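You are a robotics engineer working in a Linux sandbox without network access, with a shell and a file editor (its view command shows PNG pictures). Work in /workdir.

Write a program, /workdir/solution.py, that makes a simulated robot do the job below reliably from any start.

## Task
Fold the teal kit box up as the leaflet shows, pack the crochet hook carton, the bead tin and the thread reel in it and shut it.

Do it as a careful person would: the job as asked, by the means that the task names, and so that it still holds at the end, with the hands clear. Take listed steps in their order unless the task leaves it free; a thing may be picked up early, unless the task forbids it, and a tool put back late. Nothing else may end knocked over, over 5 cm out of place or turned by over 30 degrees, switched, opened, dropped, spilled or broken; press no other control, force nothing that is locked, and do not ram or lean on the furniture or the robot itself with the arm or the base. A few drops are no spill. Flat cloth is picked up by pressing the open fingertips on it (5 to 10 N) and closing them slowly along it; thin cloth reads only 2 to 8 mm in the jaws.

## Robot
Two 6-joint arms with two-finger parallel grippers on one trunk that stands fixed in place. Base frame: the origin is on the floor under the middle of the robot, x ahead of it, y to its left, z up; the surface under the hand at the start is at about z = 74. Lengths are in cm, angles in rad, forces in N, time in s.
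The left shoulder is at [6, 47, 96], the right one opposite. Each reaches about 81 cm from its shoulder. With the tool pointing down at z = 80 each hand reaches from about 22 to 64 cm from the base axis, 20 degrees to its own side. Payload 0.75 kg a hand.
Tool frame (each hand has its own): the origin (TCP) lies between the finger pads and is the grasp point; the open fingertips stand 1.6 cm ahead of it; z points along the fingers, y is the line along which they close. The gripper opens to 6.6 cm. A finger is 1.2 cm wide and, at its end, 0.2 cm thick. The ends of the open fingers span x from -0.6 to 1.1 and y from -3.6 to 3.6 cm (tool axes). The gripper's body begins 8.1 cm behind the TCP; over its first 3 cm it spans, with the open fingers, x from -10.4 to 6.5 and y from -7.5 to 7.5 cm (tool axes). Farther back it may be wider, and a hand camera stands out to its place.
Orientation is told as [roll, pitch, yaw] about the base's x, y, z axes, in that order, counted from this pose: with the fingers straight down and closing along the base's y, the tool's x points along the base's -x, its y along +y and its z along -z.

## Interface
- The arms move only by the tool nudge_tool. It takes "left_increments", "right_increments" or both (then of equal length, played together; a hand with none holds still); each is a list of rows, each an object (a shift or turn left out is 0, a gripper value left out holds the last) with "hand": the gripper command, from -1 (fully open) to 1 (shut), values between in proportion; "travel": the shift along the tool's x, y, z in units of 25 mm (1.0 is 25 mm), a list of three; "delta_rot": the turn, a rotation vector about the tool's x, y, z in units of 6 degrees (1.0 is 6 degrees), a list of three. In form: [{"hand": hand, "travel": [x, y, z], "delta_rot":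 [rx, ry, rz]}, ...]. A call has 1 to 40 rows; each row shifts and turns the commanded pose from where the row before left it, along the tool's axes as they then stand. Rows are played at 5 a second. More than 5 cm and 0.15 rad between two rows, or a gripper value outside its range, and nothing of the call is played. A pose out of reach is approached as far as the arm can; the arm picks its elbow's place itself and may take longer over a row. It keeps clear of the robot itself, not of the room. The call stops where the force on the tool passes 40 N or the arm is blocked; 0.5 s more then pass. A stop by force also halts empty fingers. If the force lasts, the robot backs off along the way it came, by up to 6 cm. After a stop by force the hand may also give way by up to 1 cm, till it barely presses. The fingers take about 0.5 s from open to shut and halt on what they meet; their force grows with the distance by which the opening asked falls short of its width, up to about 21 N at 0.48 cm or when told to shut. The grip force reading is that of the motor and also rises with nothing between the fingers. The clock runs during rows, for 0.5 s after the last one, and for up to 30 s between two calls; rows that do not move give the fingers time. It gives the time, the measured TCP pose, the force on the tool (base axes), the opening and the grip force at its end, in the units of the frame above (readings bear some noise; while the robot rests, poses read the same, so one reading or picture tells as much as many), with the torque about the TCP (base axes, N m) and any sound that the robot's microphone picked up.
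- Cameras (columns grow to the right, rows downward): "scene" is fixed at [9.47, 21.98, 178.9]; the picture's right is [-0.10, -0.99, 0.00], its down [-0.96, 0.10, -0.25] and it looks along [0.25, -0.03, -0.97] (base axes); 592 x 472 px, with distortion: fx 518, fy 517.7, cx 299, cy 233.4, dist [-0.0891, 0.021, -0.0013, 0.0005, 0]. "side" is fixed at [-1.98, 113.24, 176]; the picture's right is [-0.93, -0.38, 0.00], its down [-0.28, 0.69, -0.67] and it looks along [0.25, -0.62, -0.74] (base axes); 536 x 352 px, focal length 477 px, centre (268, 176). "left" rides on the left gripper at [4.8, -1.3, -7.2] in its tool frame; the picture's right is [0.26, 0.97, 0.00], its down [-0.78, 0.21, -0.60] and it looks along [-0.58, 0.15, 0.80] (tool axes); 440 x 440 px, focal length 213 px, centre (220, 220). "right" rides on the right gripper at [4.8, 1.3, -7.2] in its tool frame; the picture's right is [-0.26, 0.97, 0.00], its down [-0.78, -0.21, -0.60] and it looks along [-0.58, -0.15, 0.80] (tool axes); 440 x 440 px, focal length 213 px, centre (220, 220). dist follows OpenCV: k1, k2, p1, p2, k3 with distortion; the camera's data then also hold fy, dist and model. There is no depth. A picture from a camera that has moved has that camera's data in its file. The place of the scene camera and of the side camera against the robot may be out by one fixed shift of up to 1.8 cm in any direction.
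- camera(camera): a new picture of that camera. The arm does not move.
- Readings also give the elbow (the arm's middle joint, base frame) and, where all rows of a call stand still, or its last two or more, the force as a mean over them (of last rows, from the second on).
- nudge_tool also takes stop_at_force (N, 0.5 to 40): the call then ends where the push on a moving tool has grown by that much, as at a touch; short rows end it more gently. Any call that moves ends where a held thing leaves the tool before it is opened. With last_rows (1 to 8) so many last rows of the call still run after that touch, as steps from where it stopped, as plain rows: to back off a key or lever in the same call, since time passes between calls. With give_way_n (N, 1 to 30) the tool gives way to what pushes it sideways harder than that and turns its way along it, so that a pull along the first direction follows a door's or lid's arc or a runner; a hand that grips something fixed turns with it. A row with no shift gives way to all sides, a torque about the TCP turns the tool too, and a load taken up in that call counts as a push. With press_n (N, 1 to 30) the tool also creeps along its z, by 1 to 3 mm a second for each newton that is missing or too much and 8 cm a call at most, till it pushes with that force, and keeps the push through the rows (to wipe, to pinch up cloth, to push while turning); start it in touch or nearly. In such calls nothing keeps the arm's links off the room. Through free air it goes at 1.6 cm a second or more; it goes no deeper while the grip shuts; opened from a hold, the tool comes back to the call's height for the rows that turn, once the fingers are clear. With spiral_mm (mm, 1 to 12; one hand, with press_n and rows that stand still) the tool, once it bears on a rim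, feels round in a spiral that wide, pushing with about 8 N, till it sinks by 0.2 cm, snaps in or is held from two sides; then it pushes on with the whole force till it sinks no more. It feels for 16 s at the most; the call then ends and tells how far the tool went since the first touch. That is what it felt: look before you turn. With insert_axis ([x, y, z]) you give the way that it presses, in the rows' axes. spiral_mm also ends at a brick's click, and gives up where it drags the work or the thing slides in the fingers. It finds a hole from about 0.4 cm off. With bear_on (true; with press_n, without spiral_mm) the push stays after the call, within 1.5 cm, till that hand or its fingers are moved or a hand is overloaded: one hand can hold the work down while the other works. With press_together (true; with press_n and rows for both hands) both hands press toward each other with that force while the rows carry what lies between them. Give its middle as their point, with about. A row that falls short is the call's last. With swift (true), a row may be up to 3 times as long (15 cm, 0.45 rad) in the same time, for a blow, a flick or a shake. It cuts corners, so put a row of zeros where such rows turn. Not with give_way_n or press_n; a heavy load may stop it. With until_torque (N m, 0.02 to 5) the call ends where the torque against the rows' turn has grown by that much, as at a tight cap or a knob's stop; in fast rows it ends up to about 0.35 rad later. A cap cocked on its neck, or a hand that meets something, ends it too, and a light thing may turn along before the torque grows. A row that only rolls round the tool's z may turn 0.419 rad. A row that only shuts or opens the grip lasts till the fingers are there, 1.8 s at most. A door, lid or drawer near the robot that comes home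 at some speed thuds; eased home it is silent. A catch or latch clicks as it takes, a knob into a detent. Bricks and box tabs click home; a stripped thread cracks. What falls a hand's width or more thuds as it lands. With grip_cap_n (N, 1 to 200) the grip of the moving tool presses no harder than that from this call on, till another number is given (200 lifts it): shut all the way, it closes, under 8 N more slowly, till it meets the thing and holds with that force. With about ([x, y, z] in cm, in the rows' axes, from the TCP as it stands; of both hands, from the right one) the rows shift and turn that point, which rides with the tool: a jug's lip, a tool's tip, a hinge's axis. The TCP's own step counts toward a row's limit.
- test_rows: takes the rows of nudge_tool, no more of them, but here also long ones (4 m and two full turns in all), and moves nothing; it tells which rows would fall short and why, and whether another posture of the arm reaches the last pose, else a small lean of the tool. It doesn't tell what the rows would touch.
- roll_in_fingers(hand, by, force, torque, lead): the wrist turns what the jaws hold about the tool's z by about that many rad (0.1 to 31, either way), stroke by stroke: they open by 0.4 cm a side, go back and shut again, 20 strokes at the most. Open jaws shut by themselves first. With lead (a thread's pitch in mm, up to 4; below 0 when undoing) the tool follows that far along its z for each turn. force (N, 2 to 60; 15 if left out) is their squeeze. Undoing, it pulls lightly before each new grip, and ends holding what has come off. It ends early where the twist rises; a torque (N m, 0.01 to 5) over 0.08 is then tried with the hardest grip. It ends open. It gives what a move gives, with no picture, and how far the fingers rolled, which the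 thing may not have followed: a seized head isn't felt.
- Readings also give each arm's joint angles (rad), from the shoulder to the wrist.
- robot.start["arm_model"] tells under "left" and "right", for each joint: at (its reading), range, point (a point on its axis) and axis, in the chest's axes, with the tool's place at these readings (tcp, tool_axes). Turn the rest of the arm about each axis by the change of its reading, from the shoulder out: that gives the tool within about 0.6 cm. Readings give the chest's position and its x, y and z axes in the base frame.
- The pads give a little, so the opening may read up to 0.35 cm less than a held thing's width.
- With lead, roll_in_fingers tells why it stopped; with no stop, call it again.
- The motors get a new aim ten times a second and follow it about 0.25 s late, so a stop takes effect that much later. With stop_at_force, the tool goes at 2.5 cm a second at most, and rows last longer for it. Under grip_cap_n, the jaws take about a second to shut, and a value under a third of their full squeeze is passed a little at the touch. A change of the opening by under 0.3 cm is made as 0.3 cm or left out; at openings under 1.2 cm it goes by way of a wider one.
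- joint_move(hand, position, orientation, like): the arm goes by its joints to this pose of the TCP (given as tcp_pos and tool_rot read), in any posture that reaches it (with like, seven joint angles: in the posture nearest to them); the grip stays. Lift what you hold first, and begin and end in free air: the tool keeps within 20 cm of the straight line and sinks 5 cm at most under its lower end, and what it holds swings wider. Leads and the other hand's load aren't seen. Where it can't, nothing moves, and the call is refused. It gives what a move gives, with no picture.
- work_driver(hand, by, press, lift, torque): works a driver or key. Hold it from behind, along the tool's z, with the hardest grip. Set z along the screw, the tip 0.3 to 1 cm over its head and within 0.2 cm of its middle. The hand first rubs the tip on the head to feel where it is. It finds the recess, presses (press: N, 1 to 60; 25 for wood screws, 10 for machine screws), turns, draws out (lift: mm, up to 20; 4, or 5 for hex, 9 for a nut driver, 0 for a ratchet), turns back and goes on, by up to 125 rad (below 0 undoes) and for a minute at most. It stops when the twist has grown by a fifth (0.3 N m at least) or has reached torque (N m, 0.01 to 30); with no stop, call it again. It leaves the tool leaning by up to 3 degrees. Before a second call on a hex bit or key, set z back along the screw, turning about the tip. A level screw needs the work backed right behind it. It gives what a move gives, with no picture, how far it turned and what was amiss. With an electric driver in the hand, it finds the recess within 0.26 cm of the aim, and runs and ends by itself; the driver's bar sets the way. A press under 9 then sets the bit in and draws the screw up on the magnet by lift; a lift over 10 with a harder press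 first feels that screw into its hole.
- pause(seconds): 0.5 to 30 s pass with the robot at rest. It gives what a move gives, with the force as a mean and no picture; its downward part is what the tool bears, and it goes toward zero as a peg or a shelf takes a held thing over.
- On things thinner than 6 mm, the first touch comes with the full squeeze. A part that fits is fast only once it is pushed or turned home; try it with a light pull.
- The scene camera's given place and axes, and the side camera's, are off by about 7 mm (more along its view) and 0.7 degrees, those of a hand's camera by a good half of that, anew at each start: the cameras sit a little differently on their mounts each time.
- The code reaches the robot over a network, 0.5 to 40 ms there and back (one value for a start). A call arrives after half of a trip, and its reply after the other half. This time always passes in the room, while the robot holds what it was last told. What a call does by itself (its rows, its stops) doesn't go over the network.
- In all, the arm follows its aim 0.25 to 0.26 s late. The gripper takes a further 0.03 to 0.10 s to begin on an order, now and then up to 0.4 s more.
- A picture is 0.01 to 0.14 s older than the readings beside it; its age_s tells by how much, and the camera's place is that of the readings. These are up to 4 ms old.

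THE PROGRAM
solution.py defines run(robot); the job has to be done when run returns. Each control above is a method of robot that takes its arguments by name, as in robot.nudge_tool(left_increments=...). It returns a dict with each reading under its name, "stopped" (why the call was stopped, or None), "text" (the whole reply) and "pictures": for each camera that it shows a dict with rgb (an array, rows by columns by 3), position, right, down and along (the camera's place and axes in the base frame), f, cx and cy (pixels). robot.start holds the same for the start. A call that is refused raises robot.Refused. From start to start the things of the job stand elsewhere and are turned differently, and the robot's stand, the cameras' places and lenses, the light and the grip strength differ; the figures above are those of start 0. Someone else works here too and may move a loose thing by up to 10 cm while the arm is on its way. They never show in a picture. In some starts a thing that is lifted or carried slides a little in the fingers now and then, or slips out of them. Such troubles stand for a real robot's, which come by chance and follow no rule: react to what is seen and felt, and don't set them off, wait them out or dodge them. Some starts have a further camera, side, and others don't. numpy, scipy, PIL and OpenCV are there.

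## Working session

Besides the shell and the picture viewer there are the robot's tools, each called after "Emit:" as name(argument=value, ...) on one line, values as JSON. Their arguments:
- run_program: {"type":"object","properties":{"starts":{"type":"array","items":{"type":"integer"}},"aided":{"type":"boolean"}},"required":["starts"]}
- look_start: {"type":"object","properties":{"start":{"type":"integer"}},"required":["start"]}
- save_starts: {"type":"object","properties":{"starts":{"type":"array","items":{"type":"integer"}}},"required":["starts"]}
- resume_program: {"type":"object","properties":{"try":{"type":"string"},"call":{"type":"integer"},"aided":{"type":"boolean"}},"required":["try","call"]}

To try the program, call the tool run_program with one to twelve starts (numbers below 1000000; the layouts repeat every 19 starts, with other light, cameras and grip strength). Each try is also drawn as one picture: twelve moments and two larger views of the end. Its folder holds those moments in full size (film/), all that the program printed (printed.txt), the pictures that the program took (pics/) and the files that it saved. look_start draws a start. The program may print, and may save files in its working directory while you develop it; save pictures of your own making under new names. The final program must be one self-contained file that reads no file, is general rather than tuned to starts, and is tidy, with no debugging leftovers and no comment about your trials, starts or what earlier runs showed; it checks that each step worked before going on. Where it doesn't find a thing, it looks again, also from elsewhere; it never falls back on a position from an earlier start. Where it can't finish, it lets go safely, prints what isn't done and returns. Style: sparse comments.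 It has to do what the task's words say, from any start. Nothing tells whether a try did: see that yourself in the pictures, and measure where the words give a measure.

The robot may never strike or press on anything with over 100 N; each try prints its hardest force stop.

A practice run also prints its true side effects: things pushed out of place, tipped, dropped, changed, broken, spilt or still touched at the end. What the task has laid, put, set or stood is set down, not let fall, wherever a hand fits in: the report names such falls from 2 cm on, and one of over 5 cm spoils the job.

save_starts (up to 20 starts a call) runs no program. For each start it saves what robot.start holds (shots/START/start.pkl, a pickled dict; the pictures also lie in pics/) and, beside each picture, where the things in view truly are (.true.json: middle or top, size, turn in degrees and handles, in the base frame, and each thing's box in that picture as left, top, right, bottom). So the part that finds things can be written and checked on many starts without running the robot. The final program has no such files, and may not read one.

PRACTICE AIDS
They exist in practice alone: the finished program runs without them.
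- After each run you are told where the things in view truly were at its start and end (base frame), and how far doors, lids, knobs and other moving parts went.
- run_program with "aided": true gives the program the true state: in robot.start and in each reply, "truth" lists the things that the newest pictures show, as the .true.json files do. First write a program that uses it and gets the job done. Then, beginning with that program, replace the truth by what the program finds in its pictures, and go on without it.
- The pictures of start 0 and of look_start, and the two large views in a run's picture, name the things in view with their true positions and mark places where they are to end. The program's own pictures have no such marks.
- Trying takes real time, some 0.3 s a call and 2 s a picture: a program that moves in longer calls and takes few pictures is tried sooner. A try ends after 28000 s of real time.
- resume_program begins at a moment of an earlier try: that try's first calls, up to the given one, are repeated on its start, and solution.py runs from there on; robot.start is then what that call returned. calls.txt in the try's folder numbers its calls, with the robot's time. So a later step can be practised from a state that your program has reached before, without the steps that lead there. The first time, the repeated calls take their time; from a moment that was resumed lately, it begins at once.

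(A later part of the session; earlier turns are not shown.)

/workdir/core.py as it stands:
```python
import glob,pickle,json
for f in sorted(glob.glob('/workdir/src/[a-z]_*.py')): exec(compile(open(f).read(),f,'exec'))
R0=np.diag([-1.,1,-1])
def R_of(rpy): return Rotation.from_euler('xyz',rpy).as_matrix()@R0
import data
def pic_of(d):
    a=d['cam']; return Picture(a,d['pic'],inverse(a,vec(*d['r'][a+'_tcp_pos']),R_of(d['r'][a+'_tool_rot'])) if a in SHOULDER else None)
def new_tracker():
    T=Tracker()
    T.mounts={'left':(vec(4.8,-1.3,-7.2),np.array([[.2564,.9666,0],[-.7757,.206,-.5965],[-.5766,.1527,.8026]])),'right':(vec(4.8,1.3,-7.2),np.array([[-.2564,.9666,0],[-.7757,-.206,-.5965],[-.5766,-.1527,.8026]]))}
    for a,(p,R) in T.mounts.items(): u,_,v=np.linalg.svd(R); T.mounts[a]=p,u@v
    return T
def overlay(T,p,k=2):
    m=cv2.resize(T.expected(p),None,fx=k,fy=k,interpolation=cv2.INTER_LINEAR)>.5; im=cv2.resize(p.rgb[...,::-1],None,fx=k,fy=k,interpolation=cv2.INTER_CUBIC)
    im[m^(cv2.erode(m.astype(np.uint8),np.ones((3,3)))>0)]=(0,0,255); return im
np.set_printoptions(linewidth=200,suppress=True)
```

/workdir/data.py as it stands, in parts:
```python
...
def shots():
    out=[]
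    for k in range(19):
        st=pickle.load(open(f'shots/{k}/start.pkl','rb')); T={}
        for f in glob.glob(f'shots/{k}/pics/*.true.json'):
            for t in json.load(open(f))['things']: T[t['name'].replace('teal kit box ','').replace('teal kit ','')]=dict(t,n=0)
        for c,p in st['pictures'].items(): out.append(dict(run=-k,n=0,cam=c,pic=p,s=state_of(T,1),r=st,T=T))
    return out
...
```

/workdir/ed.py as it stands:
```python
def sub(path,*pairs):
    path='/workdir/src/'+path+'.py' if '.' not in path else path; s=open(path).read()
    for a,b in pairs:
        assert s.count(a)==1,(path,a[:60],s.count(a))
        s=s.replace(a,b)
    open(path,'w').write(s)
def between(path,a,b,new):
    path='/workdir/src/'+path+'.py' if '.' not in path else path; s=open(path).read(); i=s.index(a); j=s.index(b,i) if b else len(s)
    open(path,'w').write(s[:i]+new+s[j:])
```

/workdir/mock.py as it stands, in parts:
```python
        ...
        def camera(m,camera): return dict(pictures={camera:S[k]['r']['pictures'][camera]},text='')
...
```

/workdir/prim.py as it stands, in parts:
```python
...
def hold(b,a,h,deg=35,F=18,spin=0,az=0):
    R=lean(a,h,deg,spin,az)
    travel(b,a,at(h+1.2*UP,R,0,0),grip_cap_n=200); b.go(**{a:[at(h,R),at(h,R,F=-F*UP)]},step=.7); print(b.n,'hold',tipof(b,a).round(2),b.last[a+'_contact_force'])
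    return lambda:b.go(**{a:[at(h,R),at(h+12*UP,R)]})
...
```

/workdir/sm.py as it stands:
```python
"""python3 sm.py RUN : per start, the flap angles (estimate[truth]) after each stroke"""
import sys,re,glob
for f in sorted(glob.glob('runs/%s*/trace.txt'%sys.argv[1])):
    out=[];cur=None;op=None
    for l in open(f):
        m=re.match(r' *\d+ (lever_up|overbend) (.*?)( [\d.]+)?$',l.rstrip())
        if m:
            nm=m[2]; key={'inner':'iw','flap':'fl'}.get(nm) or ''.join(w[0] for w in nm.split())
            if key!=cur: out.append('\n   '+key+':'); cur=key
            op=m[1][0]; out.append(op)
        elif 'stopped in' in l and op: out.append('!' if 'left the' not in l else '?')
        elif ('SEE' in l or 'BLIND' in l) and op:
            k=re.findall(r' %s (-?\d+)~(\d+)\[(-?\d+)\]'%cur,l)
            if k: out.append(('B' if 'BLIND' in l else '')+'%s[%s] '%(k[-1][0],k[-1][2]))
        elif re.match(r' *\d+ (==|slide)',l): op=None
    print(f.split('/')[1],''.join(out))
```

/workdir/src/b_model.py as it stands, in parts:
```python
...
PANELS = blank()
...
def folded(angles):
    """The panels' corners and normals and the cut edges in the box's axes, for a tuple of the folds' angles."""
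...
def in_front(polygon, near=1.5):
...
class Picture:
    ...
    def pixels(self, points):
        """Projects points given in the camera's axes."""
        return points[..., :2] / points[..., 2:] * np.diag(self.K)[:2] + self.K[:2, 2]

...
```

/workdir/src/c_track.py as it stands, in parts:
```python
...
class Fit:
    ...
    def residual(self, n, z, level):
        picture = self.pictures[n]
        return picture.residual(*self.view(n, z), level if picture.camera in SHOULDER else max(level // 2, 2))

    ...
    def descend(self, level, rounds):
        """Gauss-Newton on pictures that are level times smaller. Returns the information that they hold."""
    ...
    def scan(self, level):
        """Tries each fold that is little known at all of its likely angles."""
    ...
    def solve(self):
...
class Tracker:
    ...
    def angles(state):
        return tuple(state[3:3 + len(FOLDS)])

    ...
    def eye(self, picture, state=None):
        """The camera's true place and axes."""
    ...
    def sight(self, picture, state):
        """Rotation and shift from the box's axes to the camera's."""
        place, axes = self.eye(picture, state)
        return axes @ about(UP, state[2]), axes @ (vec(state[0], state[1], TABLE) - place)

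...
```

```bash
cd /workdir && python3 - <<'E'
from ed import sub,between
between('c_track','    def descend(self, level, rounds):','    def scan(self, level):','''    def descend(self, level, rounds):
        """Gauss-Newton on pictures that are level times smaller. Returns the information that they hold."""
        cost, unit_steps = self.cost(self.z, level), np.eye(len(self.z))
        for _ in range(rounds):
            information, slope = np.zeros_like(self.prior), self.precision @ self.z
            for n, picture in enumerate(self.pictures):
                own = np.r_[6 * n:6 * n + 6, self.first_fold:len(self.z)]
                cm = .35 * level * self.pivots[n][2] / picture.K[0, 0]
                steps = np.minimum(cm * np.r_[1, 1, 2, 5, 5, 3, [10] * len(self.loose)], 6)
                J = np.stack([self.residual(n, self.z + d, level) - self.residual(n, self.z - d, level)
                              for d in steps[:, None] * unit_steps[own]]) / np.float32(2 * steps[:, None])
                information[np.ix_(own, own)] += J @ J.T
                slope[own] += J @ self.residual(n, self.z, level)
            start, before, dz = self.z, cost, -np.linalg.solve(information + self.precision, slope)
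            for stride in (.3, 1, 2, 4):
                trial = self.cost(start + stride * dz, level)
                if trial >= cost:
                    break
                self.z, cost = start + stride * dz, trial
            if before - cost < .5:
                break
        return information

''')
sub('c_track',('''            self.descend(level, 5)
        return self.descend(2, 4)''','''            self.descend(level, 7)
        return self.descend(2, 4)'''),
('''    def observe(self, *pictures):
        """Fits the box to pictures of one moment, each from another camera. Returns whether it fitted."""
''','''    def screen(self, picture):
        """Leaves out of a picture what the robot's platform covers and the print on the lid."""
        place, axes = self.eye(picture)
        picture.cover((np.array([(-30, -70, 77), (20.5, -70, 77), (20.5, 70, 77), (-30, 70, 77)]) - place) @ axes.T)
        R, t = self.sight(picture, self.state)
        lid, normal = (part[list(PANELS).index('lid')] @ R.T for part in folded(self.angles(self.state))[:2])
        if normal @ (lid[0] + t) > 0:
            picture.cover(.84 * lid[:4] + .16 * lid[:4].mean(0) + t)

    def observe(self, *pictures):
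        """Fits the box to pictures of one moment, each from another camera. Returns whether it fitted."""
        for picture in pictures:
            self.screen(picture)
'''))
sub('b_model',('''    def render(self, R''','''    def cover(self, polygon):
        polygon = in_front(polygon)
        if len(polygon):
            cv2.fillConvexPoly(self.known, np.int32(self.pixels(polygon)), 0)

    def render(self, R'''))
E
export OMP_NUM_THREADS=1 OPENBLAS_NUM_THREADS=1; time python3 reg.py 051 | cut -c1-700
```

```text
283 looks, blind [] time 0.55 pose rms [0.13 0.09 0.51] max [0.38 0.27 1.43]
  front n4 mean 1.7 rms 3.2 max 4;  top n1 mean -3.9 rms 3.9 max 4;  inner n31 mean -1.5 rms 3.1 max 10;  back n2 mean 0.1 rms 1.2 max 1;  lid n5 mean -0.9 rms 2.7 max 5;  flap n6 mean -1.6 rms 5.5 max 12;  near side n62 mean 0.1 rms 1.3 max 5;  near wing n5 mean -1.9 rms 2.9 max 5;  near front ear n25 mean 1.2 rms 1.7 max 4;  near back ear n60 mean 3.0 rms 4.7 max 9;  far side n122 mean 0.3 rms 1.3 max 10;  far wing n6 mean -2.0 rms 4.5 max 8;  far front ear n96 mean 1.2 rms 1.9 max 5;  far back ear n54 mean -1.5 rms 1.9 max 4;
1 148 [ 0.3 -0.1  0.5] far side 99~1[89]
12 231 [-0.   0.  -0.3] near back ear -22~2[-31]
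12 264 [ 0.1  0.1 -0.1] inner 3~2[13]
12 274 [ 0.   0.1 -0.1] inner 11~2[18]
12 283 [ 0.   0.1 -0.1] inner 19~2[26]
16 368 [-0.2  0.  -0.6] near wing 12~3[17]
16 413 [-0.3  0.  -1.4] far wing -2~4[6]
16 428 [-0.2  0.1 -1.1] far wing 7~4[15]
16 480 [-0.3 -0.  -1.2] flap 10~3[22]
16 597 [-0.1  0.2 -0.7] lid 90~3[94] near side 94~3[90]
8 300 [-0.1  0.1  0.3] inner 20~2[26]
11 bad
real	1m34.485s
user	2m49.479s
sys	0m0.808s
```

```bash
cd /workdir && python3 rl.py 051_start12 3 t 274 | cut -c1-200; cp v/m.png v/m1.png; python3 rl.py 051_start16 3 t 480 | cut -c1-200; python3 -c "
import cv2,numpy as np
a,b=cv2.imread('v/m1.png'),cv2.imread('v/m.png'); cv2.imwrite('v/m.png',cv2.resize(np.vstack([a,b]),None,fx=.9,fy=.9,interpolation=cv2.INTER_AREA))"
```

```text
274 True [ 0.03  0.07 -0.14] inner 11[18]
480 True [-0.3  -0.01 -1.23] flap 11[22]
```

View /workdir/v/m.png

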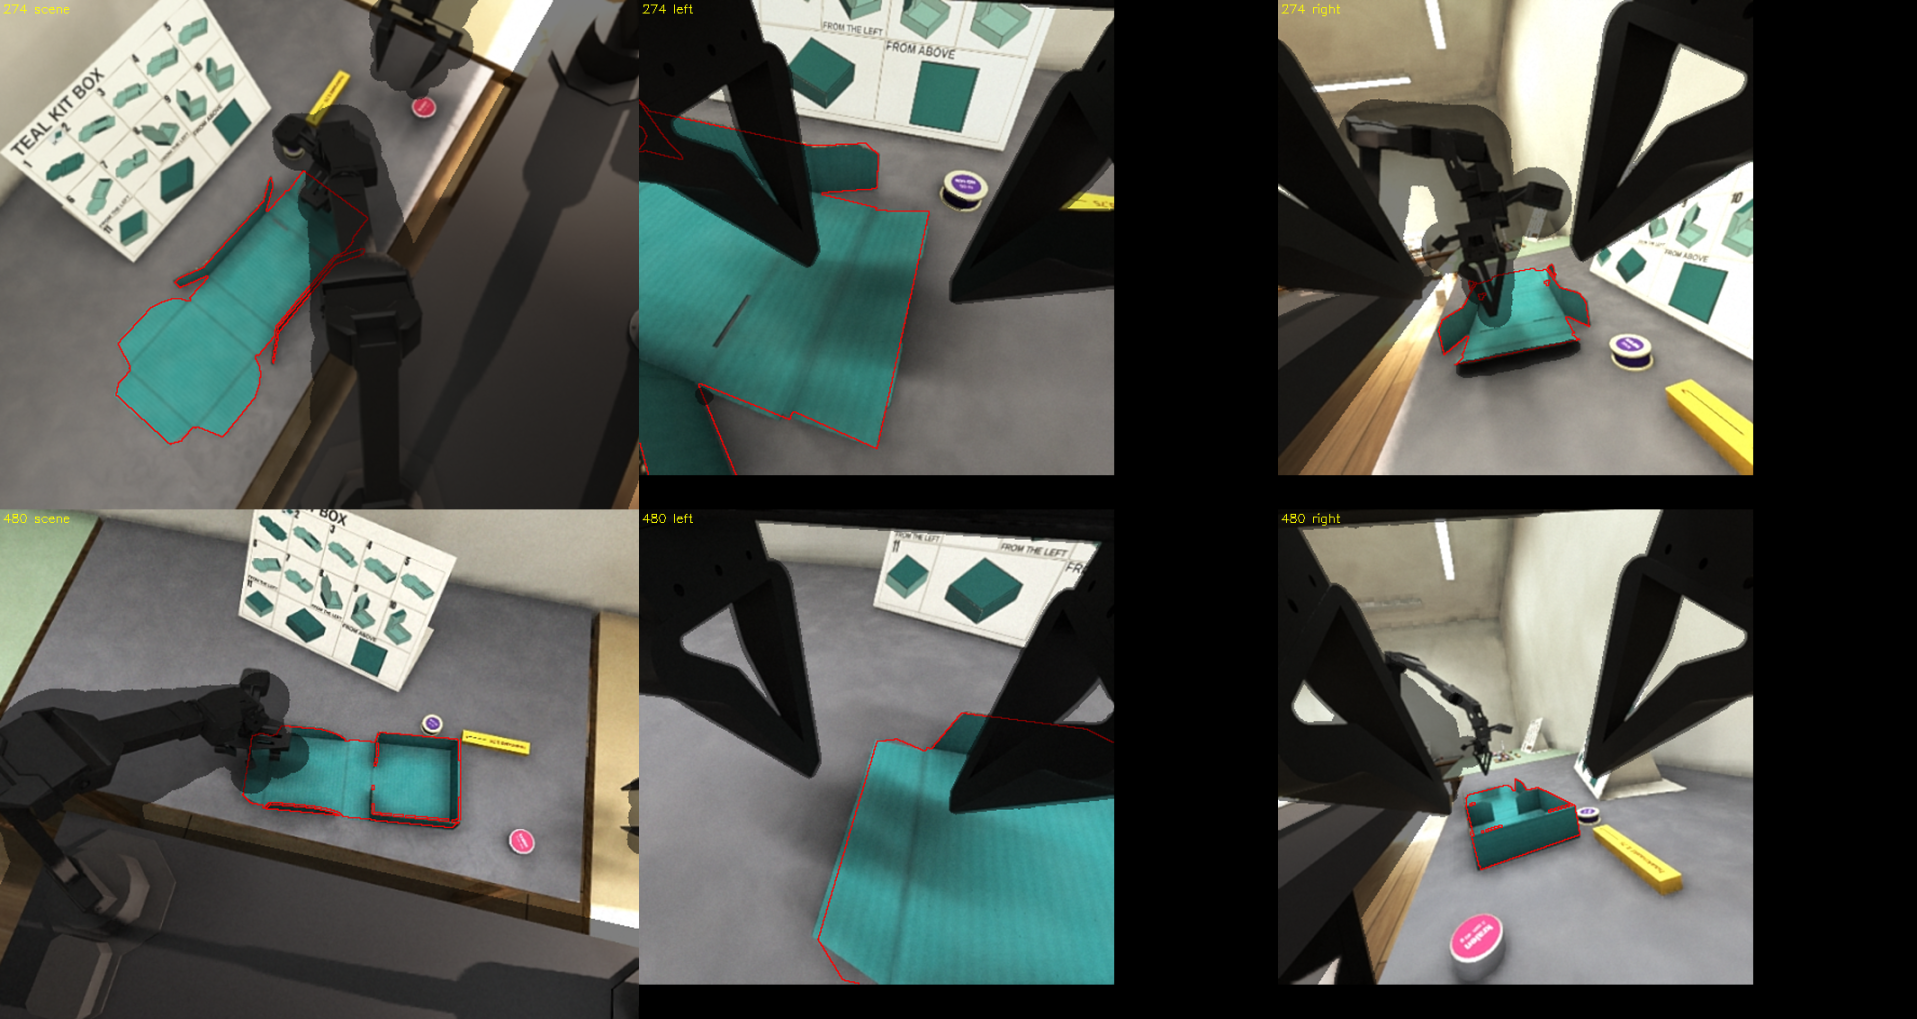

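```bash
cd /workdir; for s in 8 4 1 12 2 16; do echo -n "start $s: "; awk '/== 2/,/== 5/' runs/051_start$s/trace.txt | grep -E "^ *[0-9]+ (lever_up|overbend|slide_box|drag)|SEE" | sed -E 's/.*SEE [a-z]+ q[^(]*\(([^)]*)\).*/(\1)/; s/^ *[0-9]+ (lever_up|overbend) (.).*/\2/; s/^ *[0-9]+ slide_box.*/S/; s/^ *[0-9]+ drag.*/D/' | tr '\n' ' ' | cut -c1-520; echo; done; python3 - <<'E'
from core import *
S={-d['run']:d for d in data.shots() if d['cam']=='scene'}
print([k for k in S[0]['T']][:40])
E
```

```text
start 8: (44.6 20.5 5) n (45.0 20.2 3) n (46.1 20.0 3) n (46.5 19.9 3) n (48.0 20.0 4) n (48.8 19.9 4) S (39.5 19.0 -0) (39.5 19.0 -0) f (39.4 18.7 1) f (38.5 18.5 2) f (37.5 18.5 3) f (36.4 18.4 5) f (35.4 18.1 5) f (33.3 17.8 4) f (32.1 17.8 4) f (31.1 17.6 4) S (37.8 18.2 -1) (37.8 18.2 -1) i (38.3 18.2 -3) i (38.6 18.1 -4) i (39.0 18.8 -5) i (39.5 19.2 -7) i (40.1 19.4 -9) i (40.6 19.9 -11) i (41.0 20.6 -13) 

start 4: (43.3 23.3 -20) n (44.2 22.6 -20) n (45.3 22.4 -20) n (46.6 21.9 -20) n (47.1 21.8 -20) n (47.9 21.8 -20) S (39.6 19.1 -1) (39.6 19.1 -1) f (39.4 19.1 -0) f (39.3 18.8 1) f (38.3 18.6 3) f (37.2 18.6 4) f (36.3 18.3 5) f (35.7 18.3 5) f (34.2 18.1 4) S (39.8 18.8 -0) (39.8 18.8 -0) i (40.5 19.3 -3) i (40.9 20.1 -5) i (41.5 20.9 -7) i (41.5 21.7 -8) 

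start 1: (35.7 16.8 11) f (36.1 16.5 12) f (36.4 16.4 12) f (36.1 15.7 14) f (35.4 15.4 15) f (34.9 14.9 15) f (34.3 14.4 14) f (33.3 13.7 14) S (39.7 18.6 1) (39.8 18.6 1) n (40.2 18.2 0) n (40.9 18.2 -2) n (41.6 18.0 -2) n (42.9 17.9 -2) n (45.1 17.6 -2) S (39.6 18.9 0) (39.6 18.9 0) i (39.9 19.2 -1) i (40.3 19.7 -3) i (40.7 20.0 -5) i (40.9 20.7 -5) 

start 12: (40.7 21.3 -30) n (41.4 21.1 -29) n (41.8 21.0 -28) n (42.8 20.8 -26) n (43.5 20.7 -25) n (44.7 20.3 -24) n (46.0 20.0 -21) S (39.5 18.8 -1) (39.5 18.8 -1) f (39.5 18.5 1) f (38.7 18.5 2) f (38.4 18.4 3) f (37.4 18.2 4) f (36.5 18.1 4) f (36.2 18.0 5) f (35.6 18.0 6) S (39.5 18.8 -0) (39.5 18.8 -0) i (40.0 19.2 -2) i (40.4 19.7 -4) i (40.9 20.5 -6) i (41.4 20.9 -8) i (41.9 21.7 -10) i (41.9 22.5 -12) 

start 2: D (40.6 18.1 -5) (40.6 18.1 -5) n (41.2 17.3 -6) n (41.7 17.3 -7) n (42.3 17.1 -8) n (43.5 17.1 -8) S (39.4 18.8 -0) (39.5 18.8 -0) f (39.6 18.4 1) f (38.7 18.2 2) f (37.9 18.0 3) f (37.5 18.1 4) f (37.3 18.2 4) f (36.5 18.0 4) S (39.7 19.0 -0) (39.7 19.0 -0) i (40.1 19.0 -1) i (40.3 18.9 -1) i (40.6 19.2 -3) i (40.9 19.7 -4) i (41.3 20.3 -6) i (41.7 20.9 -7) 

start 16: D (41.7 20.4 -22) (41.7 20.4 -22) n (42.4 20.0 -23) n (42.9 19.6 -24) n (44.0 19.4 -23) n (45.1 19.0 -23) n (45.7 18.9 -22) S (39.6 19.2 0) (39.6 19.2 0) f (39.5 18.9 1) f (38.7 18.8 3) f (37.8 18.8 4) f (37.6 18.7 4) f (36.7 18.7 4) f (35.7 18.9 4) S (39.7 19.0 0) (39.7 19.0 0) i (39.9 19.0 0) i (40.4 19.7 -2) i (40.8 20.4 -4) i (41.2 21.1 -6) 

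['box', 'crochet hook carton', 'inside', 'bead tin', 'thread reel', 'front wall', 'wall top', 'inner wall', 'right front ear', 'right side', 'left front ear', 'left side', 'back wall', 'right back ear', 'left back ear', 'kit box leaflet']
```

```bash
cd /workdir && python3 - <<'E'
import pickle,glob,re,collections
C=collections.Counter()
for f in glob.glob('runs/05[01]*/log.pkl'):
    for r in pickle.load(open(f,'rb')):
        for l in r.get('text','').split('\n'):
            if not l.startswith(('left_','right_','chest','time_s','left joints','right joints')) and 'camera' not in r and r['n']: C[re.sub(r'[\d.]+','#',l)[:260]]+=1
for k,v in C.most_common(14): print(v,k)
L=pickle.load(open('runs/051_start16/log.pkl','rb'))
for r in L[311:318]: print(r['n'],r['left_tcp_pos'],r['left_contact_force'],r['stopped'])
E
```

```text
2047 stops so far: #, the hardest at # N
34 stopped in row # (left hand): the force on the tool passed its limit at # N (the readings are from after the stop); the commanded pose is now the measured one
28 stopped in row # (left hand): the held thing left the tool; the commanded pose is now the measured one
12 left hand out of reach, approached as far as the arm can: row # (row #: the arm would meet the robot's body; short by # cm and # rad)
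12 right hand out of reach, approached as far as the arm can: row # (row #: the arm would meet the robot's body; short by # cm and # rad)
4 stopped in row # (right hand): the arm was blocked; the commanded pose is now the measured one
1 stopped in row # (right hand): the held thing left the tool; the commanded pose is now the measured one
1 heard: click, click
311 [37.68, 7.69, 76.11] [4.7, -7.8, 20.5] None
312 [37.68, 7.71, 76.12] [3.7, -6.9, 20.6] None
313 [37.67, 7.71, 76.12] [4.2, -7.0, 20.3] None
314 [37.65, 7.74, 76.16] [-3.8, 3.6, 4.0] stopped in row 4 (right hand): the held thing left the tool; the commanded pose is now the measured one
315 [37.65, 7.72, 76.18] [-4.1, 2.4, 2.7] None
316 [37.65, 7.7, 76.19] [-3.2, 2.7, 1.6] None
317 [32.11, -5.14, 87.8] [-0.2, -0.3, 3.7] None
```

```bash
cd /workdir && grep -n "def hull" -B12 -A12 dry.py | cut -c1-230; python3 - <<'E'
from core import *
S={-d['run']:d for d in data.shots() if d['cam']=='scene'}
for k in sorted(S):
    T=S[k]['T']; print(k,*['%s(%.0f %.0f)'%(n[-4:],*T[n]['centre'][:2]) for n in ('box','bead tin','thread reel','crochet hook carton','kit box leaflet') if n in T],end=' | ' if k%2==0 else '\n')
E
```

```text
1-import sys,pickle,json,glob,runpy,numpy as np
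2-from scipy.spatial import cKDTree
3-from xlib import *
4-def boxpts(x0,x1,y0,y1,z0,z1,h=.8):
5-    g=[np.linspace(a,b,max(2,int(abs(b-a)/h)+2)) for a,b in ((x0,x1),(y0,y1),(z0,z1))]
6-    P=np.stack(np.meshgrid(*g),-1).reshape(-1,3)
7-    on=sum(np.isclose(P[:,i],g[i][0])|np.isclose(P[:,i],g[i][-1]) for i in range(3)); return P[on>0]
8-BODY={a:np.vstack([boxpts(-2.8,2.3,-7.7,7.7,-9.3,-7),boxpts(-3,2,-3,3,-13,-9.3),boxpts(-10.5,-5,-2.3,2.3,-13.3,-9.6),boxpts(-5,-3,-2,2,-13,-11.5),boxpts(4.4,6.6,s*1.3-1,s*1.3+1,-8.3,-6.4),boxpts(2,4.4,s*1.3-.4,s*1.3+.4,-8.5,-7.7
9-FING=np.vstack([boxpts(.25-w,.25+w,i,o,z,z,.6) for z in np.linspace(1.6,-7,14) for w,i,o in [(np.interp(-z,[-1.6,3.8,5,7],[.55,2.7,2.1,2.1]),np.interp(-z,[-1.6,5],[0,.6]),np.interp(-z,[-1.6,4.5],[.2,2.8]))]])
10-def fingers(gap): f=FING+A(0,gap/2,0); return np.vstack([f,f*A(1,-1,1)])
11:def hull(a,p,R,gap): return np.vstack([BODY[a],fingers(gap)])@R.T+p
12-class Mock:
13-    class Refused(Exception): pass
14-    def __init__(s,start):
15-        s.start=start; s.p={a:(np.array(start[a+'_tcp_pos']),R_of(start[a+'_tool_rot'])) for a in SH}; s.g={a:6.6 for a in SH}; s.n=0; s.t=0
16-    def reply(s):
17-        r=dict(stopped=None,text='time_s',truth=s.start['truth'],pictures={k:v for k,v in s.start['pictures'].items()},time_s=s.t)
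18-        for a in SH: r.update({a+'_tcp_pos':list(s.p[a][0]),a+'_tool_rot':list(rpy_of(s.p[a][1])),a+'_finger_gap':s.g[a],a+'_gripper_force':0,a+'_contact_force':[0,0,0],a+'_moment':[0,0,0]})
19-        return r
20-    def nudge_tool(s,left_increments=None,right_increments=None,**kw):
21-        s.n+=1; rows={'left':left_increments,'right':right_increments}; n=max(len(v or []) for v in rows.values()); dm=99; zm=99; qs={a:[] for a in SH}
22-        for k in range(n):
23-            for a,v in rows.items():
0 box(35 34)  tin(30 -0) reel(53 10) rton(38 -12) flet(64 41) | 1 box(36 17)  tin(35 -11) reel(45 -8) rton(33 -21)
2 box(46 7)  tin(43 -17) reel(60 -14) rton(49 -27) | 3 box(38 22)  tin(30 -11) reel(38 -9) rton(36 -20)
4 box(44 24)  tin(33 -1) reel(47 -2) rton(40 -15) | 5 box(47 7)  tin(34 -22) reel(56 -17) rton(41 -34)
6 box(39 19)  tin(29 -2) reel(39 -5) rton(40 -19) | 7 box(45 19)  tin(37 -11) reel(51 -6) rton(50 -17)
8 box(45 20)  tin(29 -9) reel(33 -1) rton(45 -15) | 9 box(43 24)  tin(39 -2) reel(54 -0) rton(39 -11)
10 box(47 22)  tin(31 -8) reel(50 -5) rton(46 -18) | 11 box(48 15)  tin(25 -7) reel(40 -7) rton(45 -16)
12 box(41 22)  tin(33 -7) reel(40 -7) rton(38 -15) | 13 box(36 18)  tin(32 -7) reel(52 -4) rton(42 -16)
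14 box(34 15)  tin(27 -6) reel(50 -8) rton(45 -18) | 15 box(43 16)  tin(30 0) reel(39 -8) rton(43 -19)
16 box(47 24)  tin(31 -2) reel(54 -3) rton(39 -12) | 17 box(32 20)  tin(31 -11) reel(40 -3) rton(42 -21)
18 box(40 16)  tin(30 -5) reel(44 -12) rton(33 -16) | 
```

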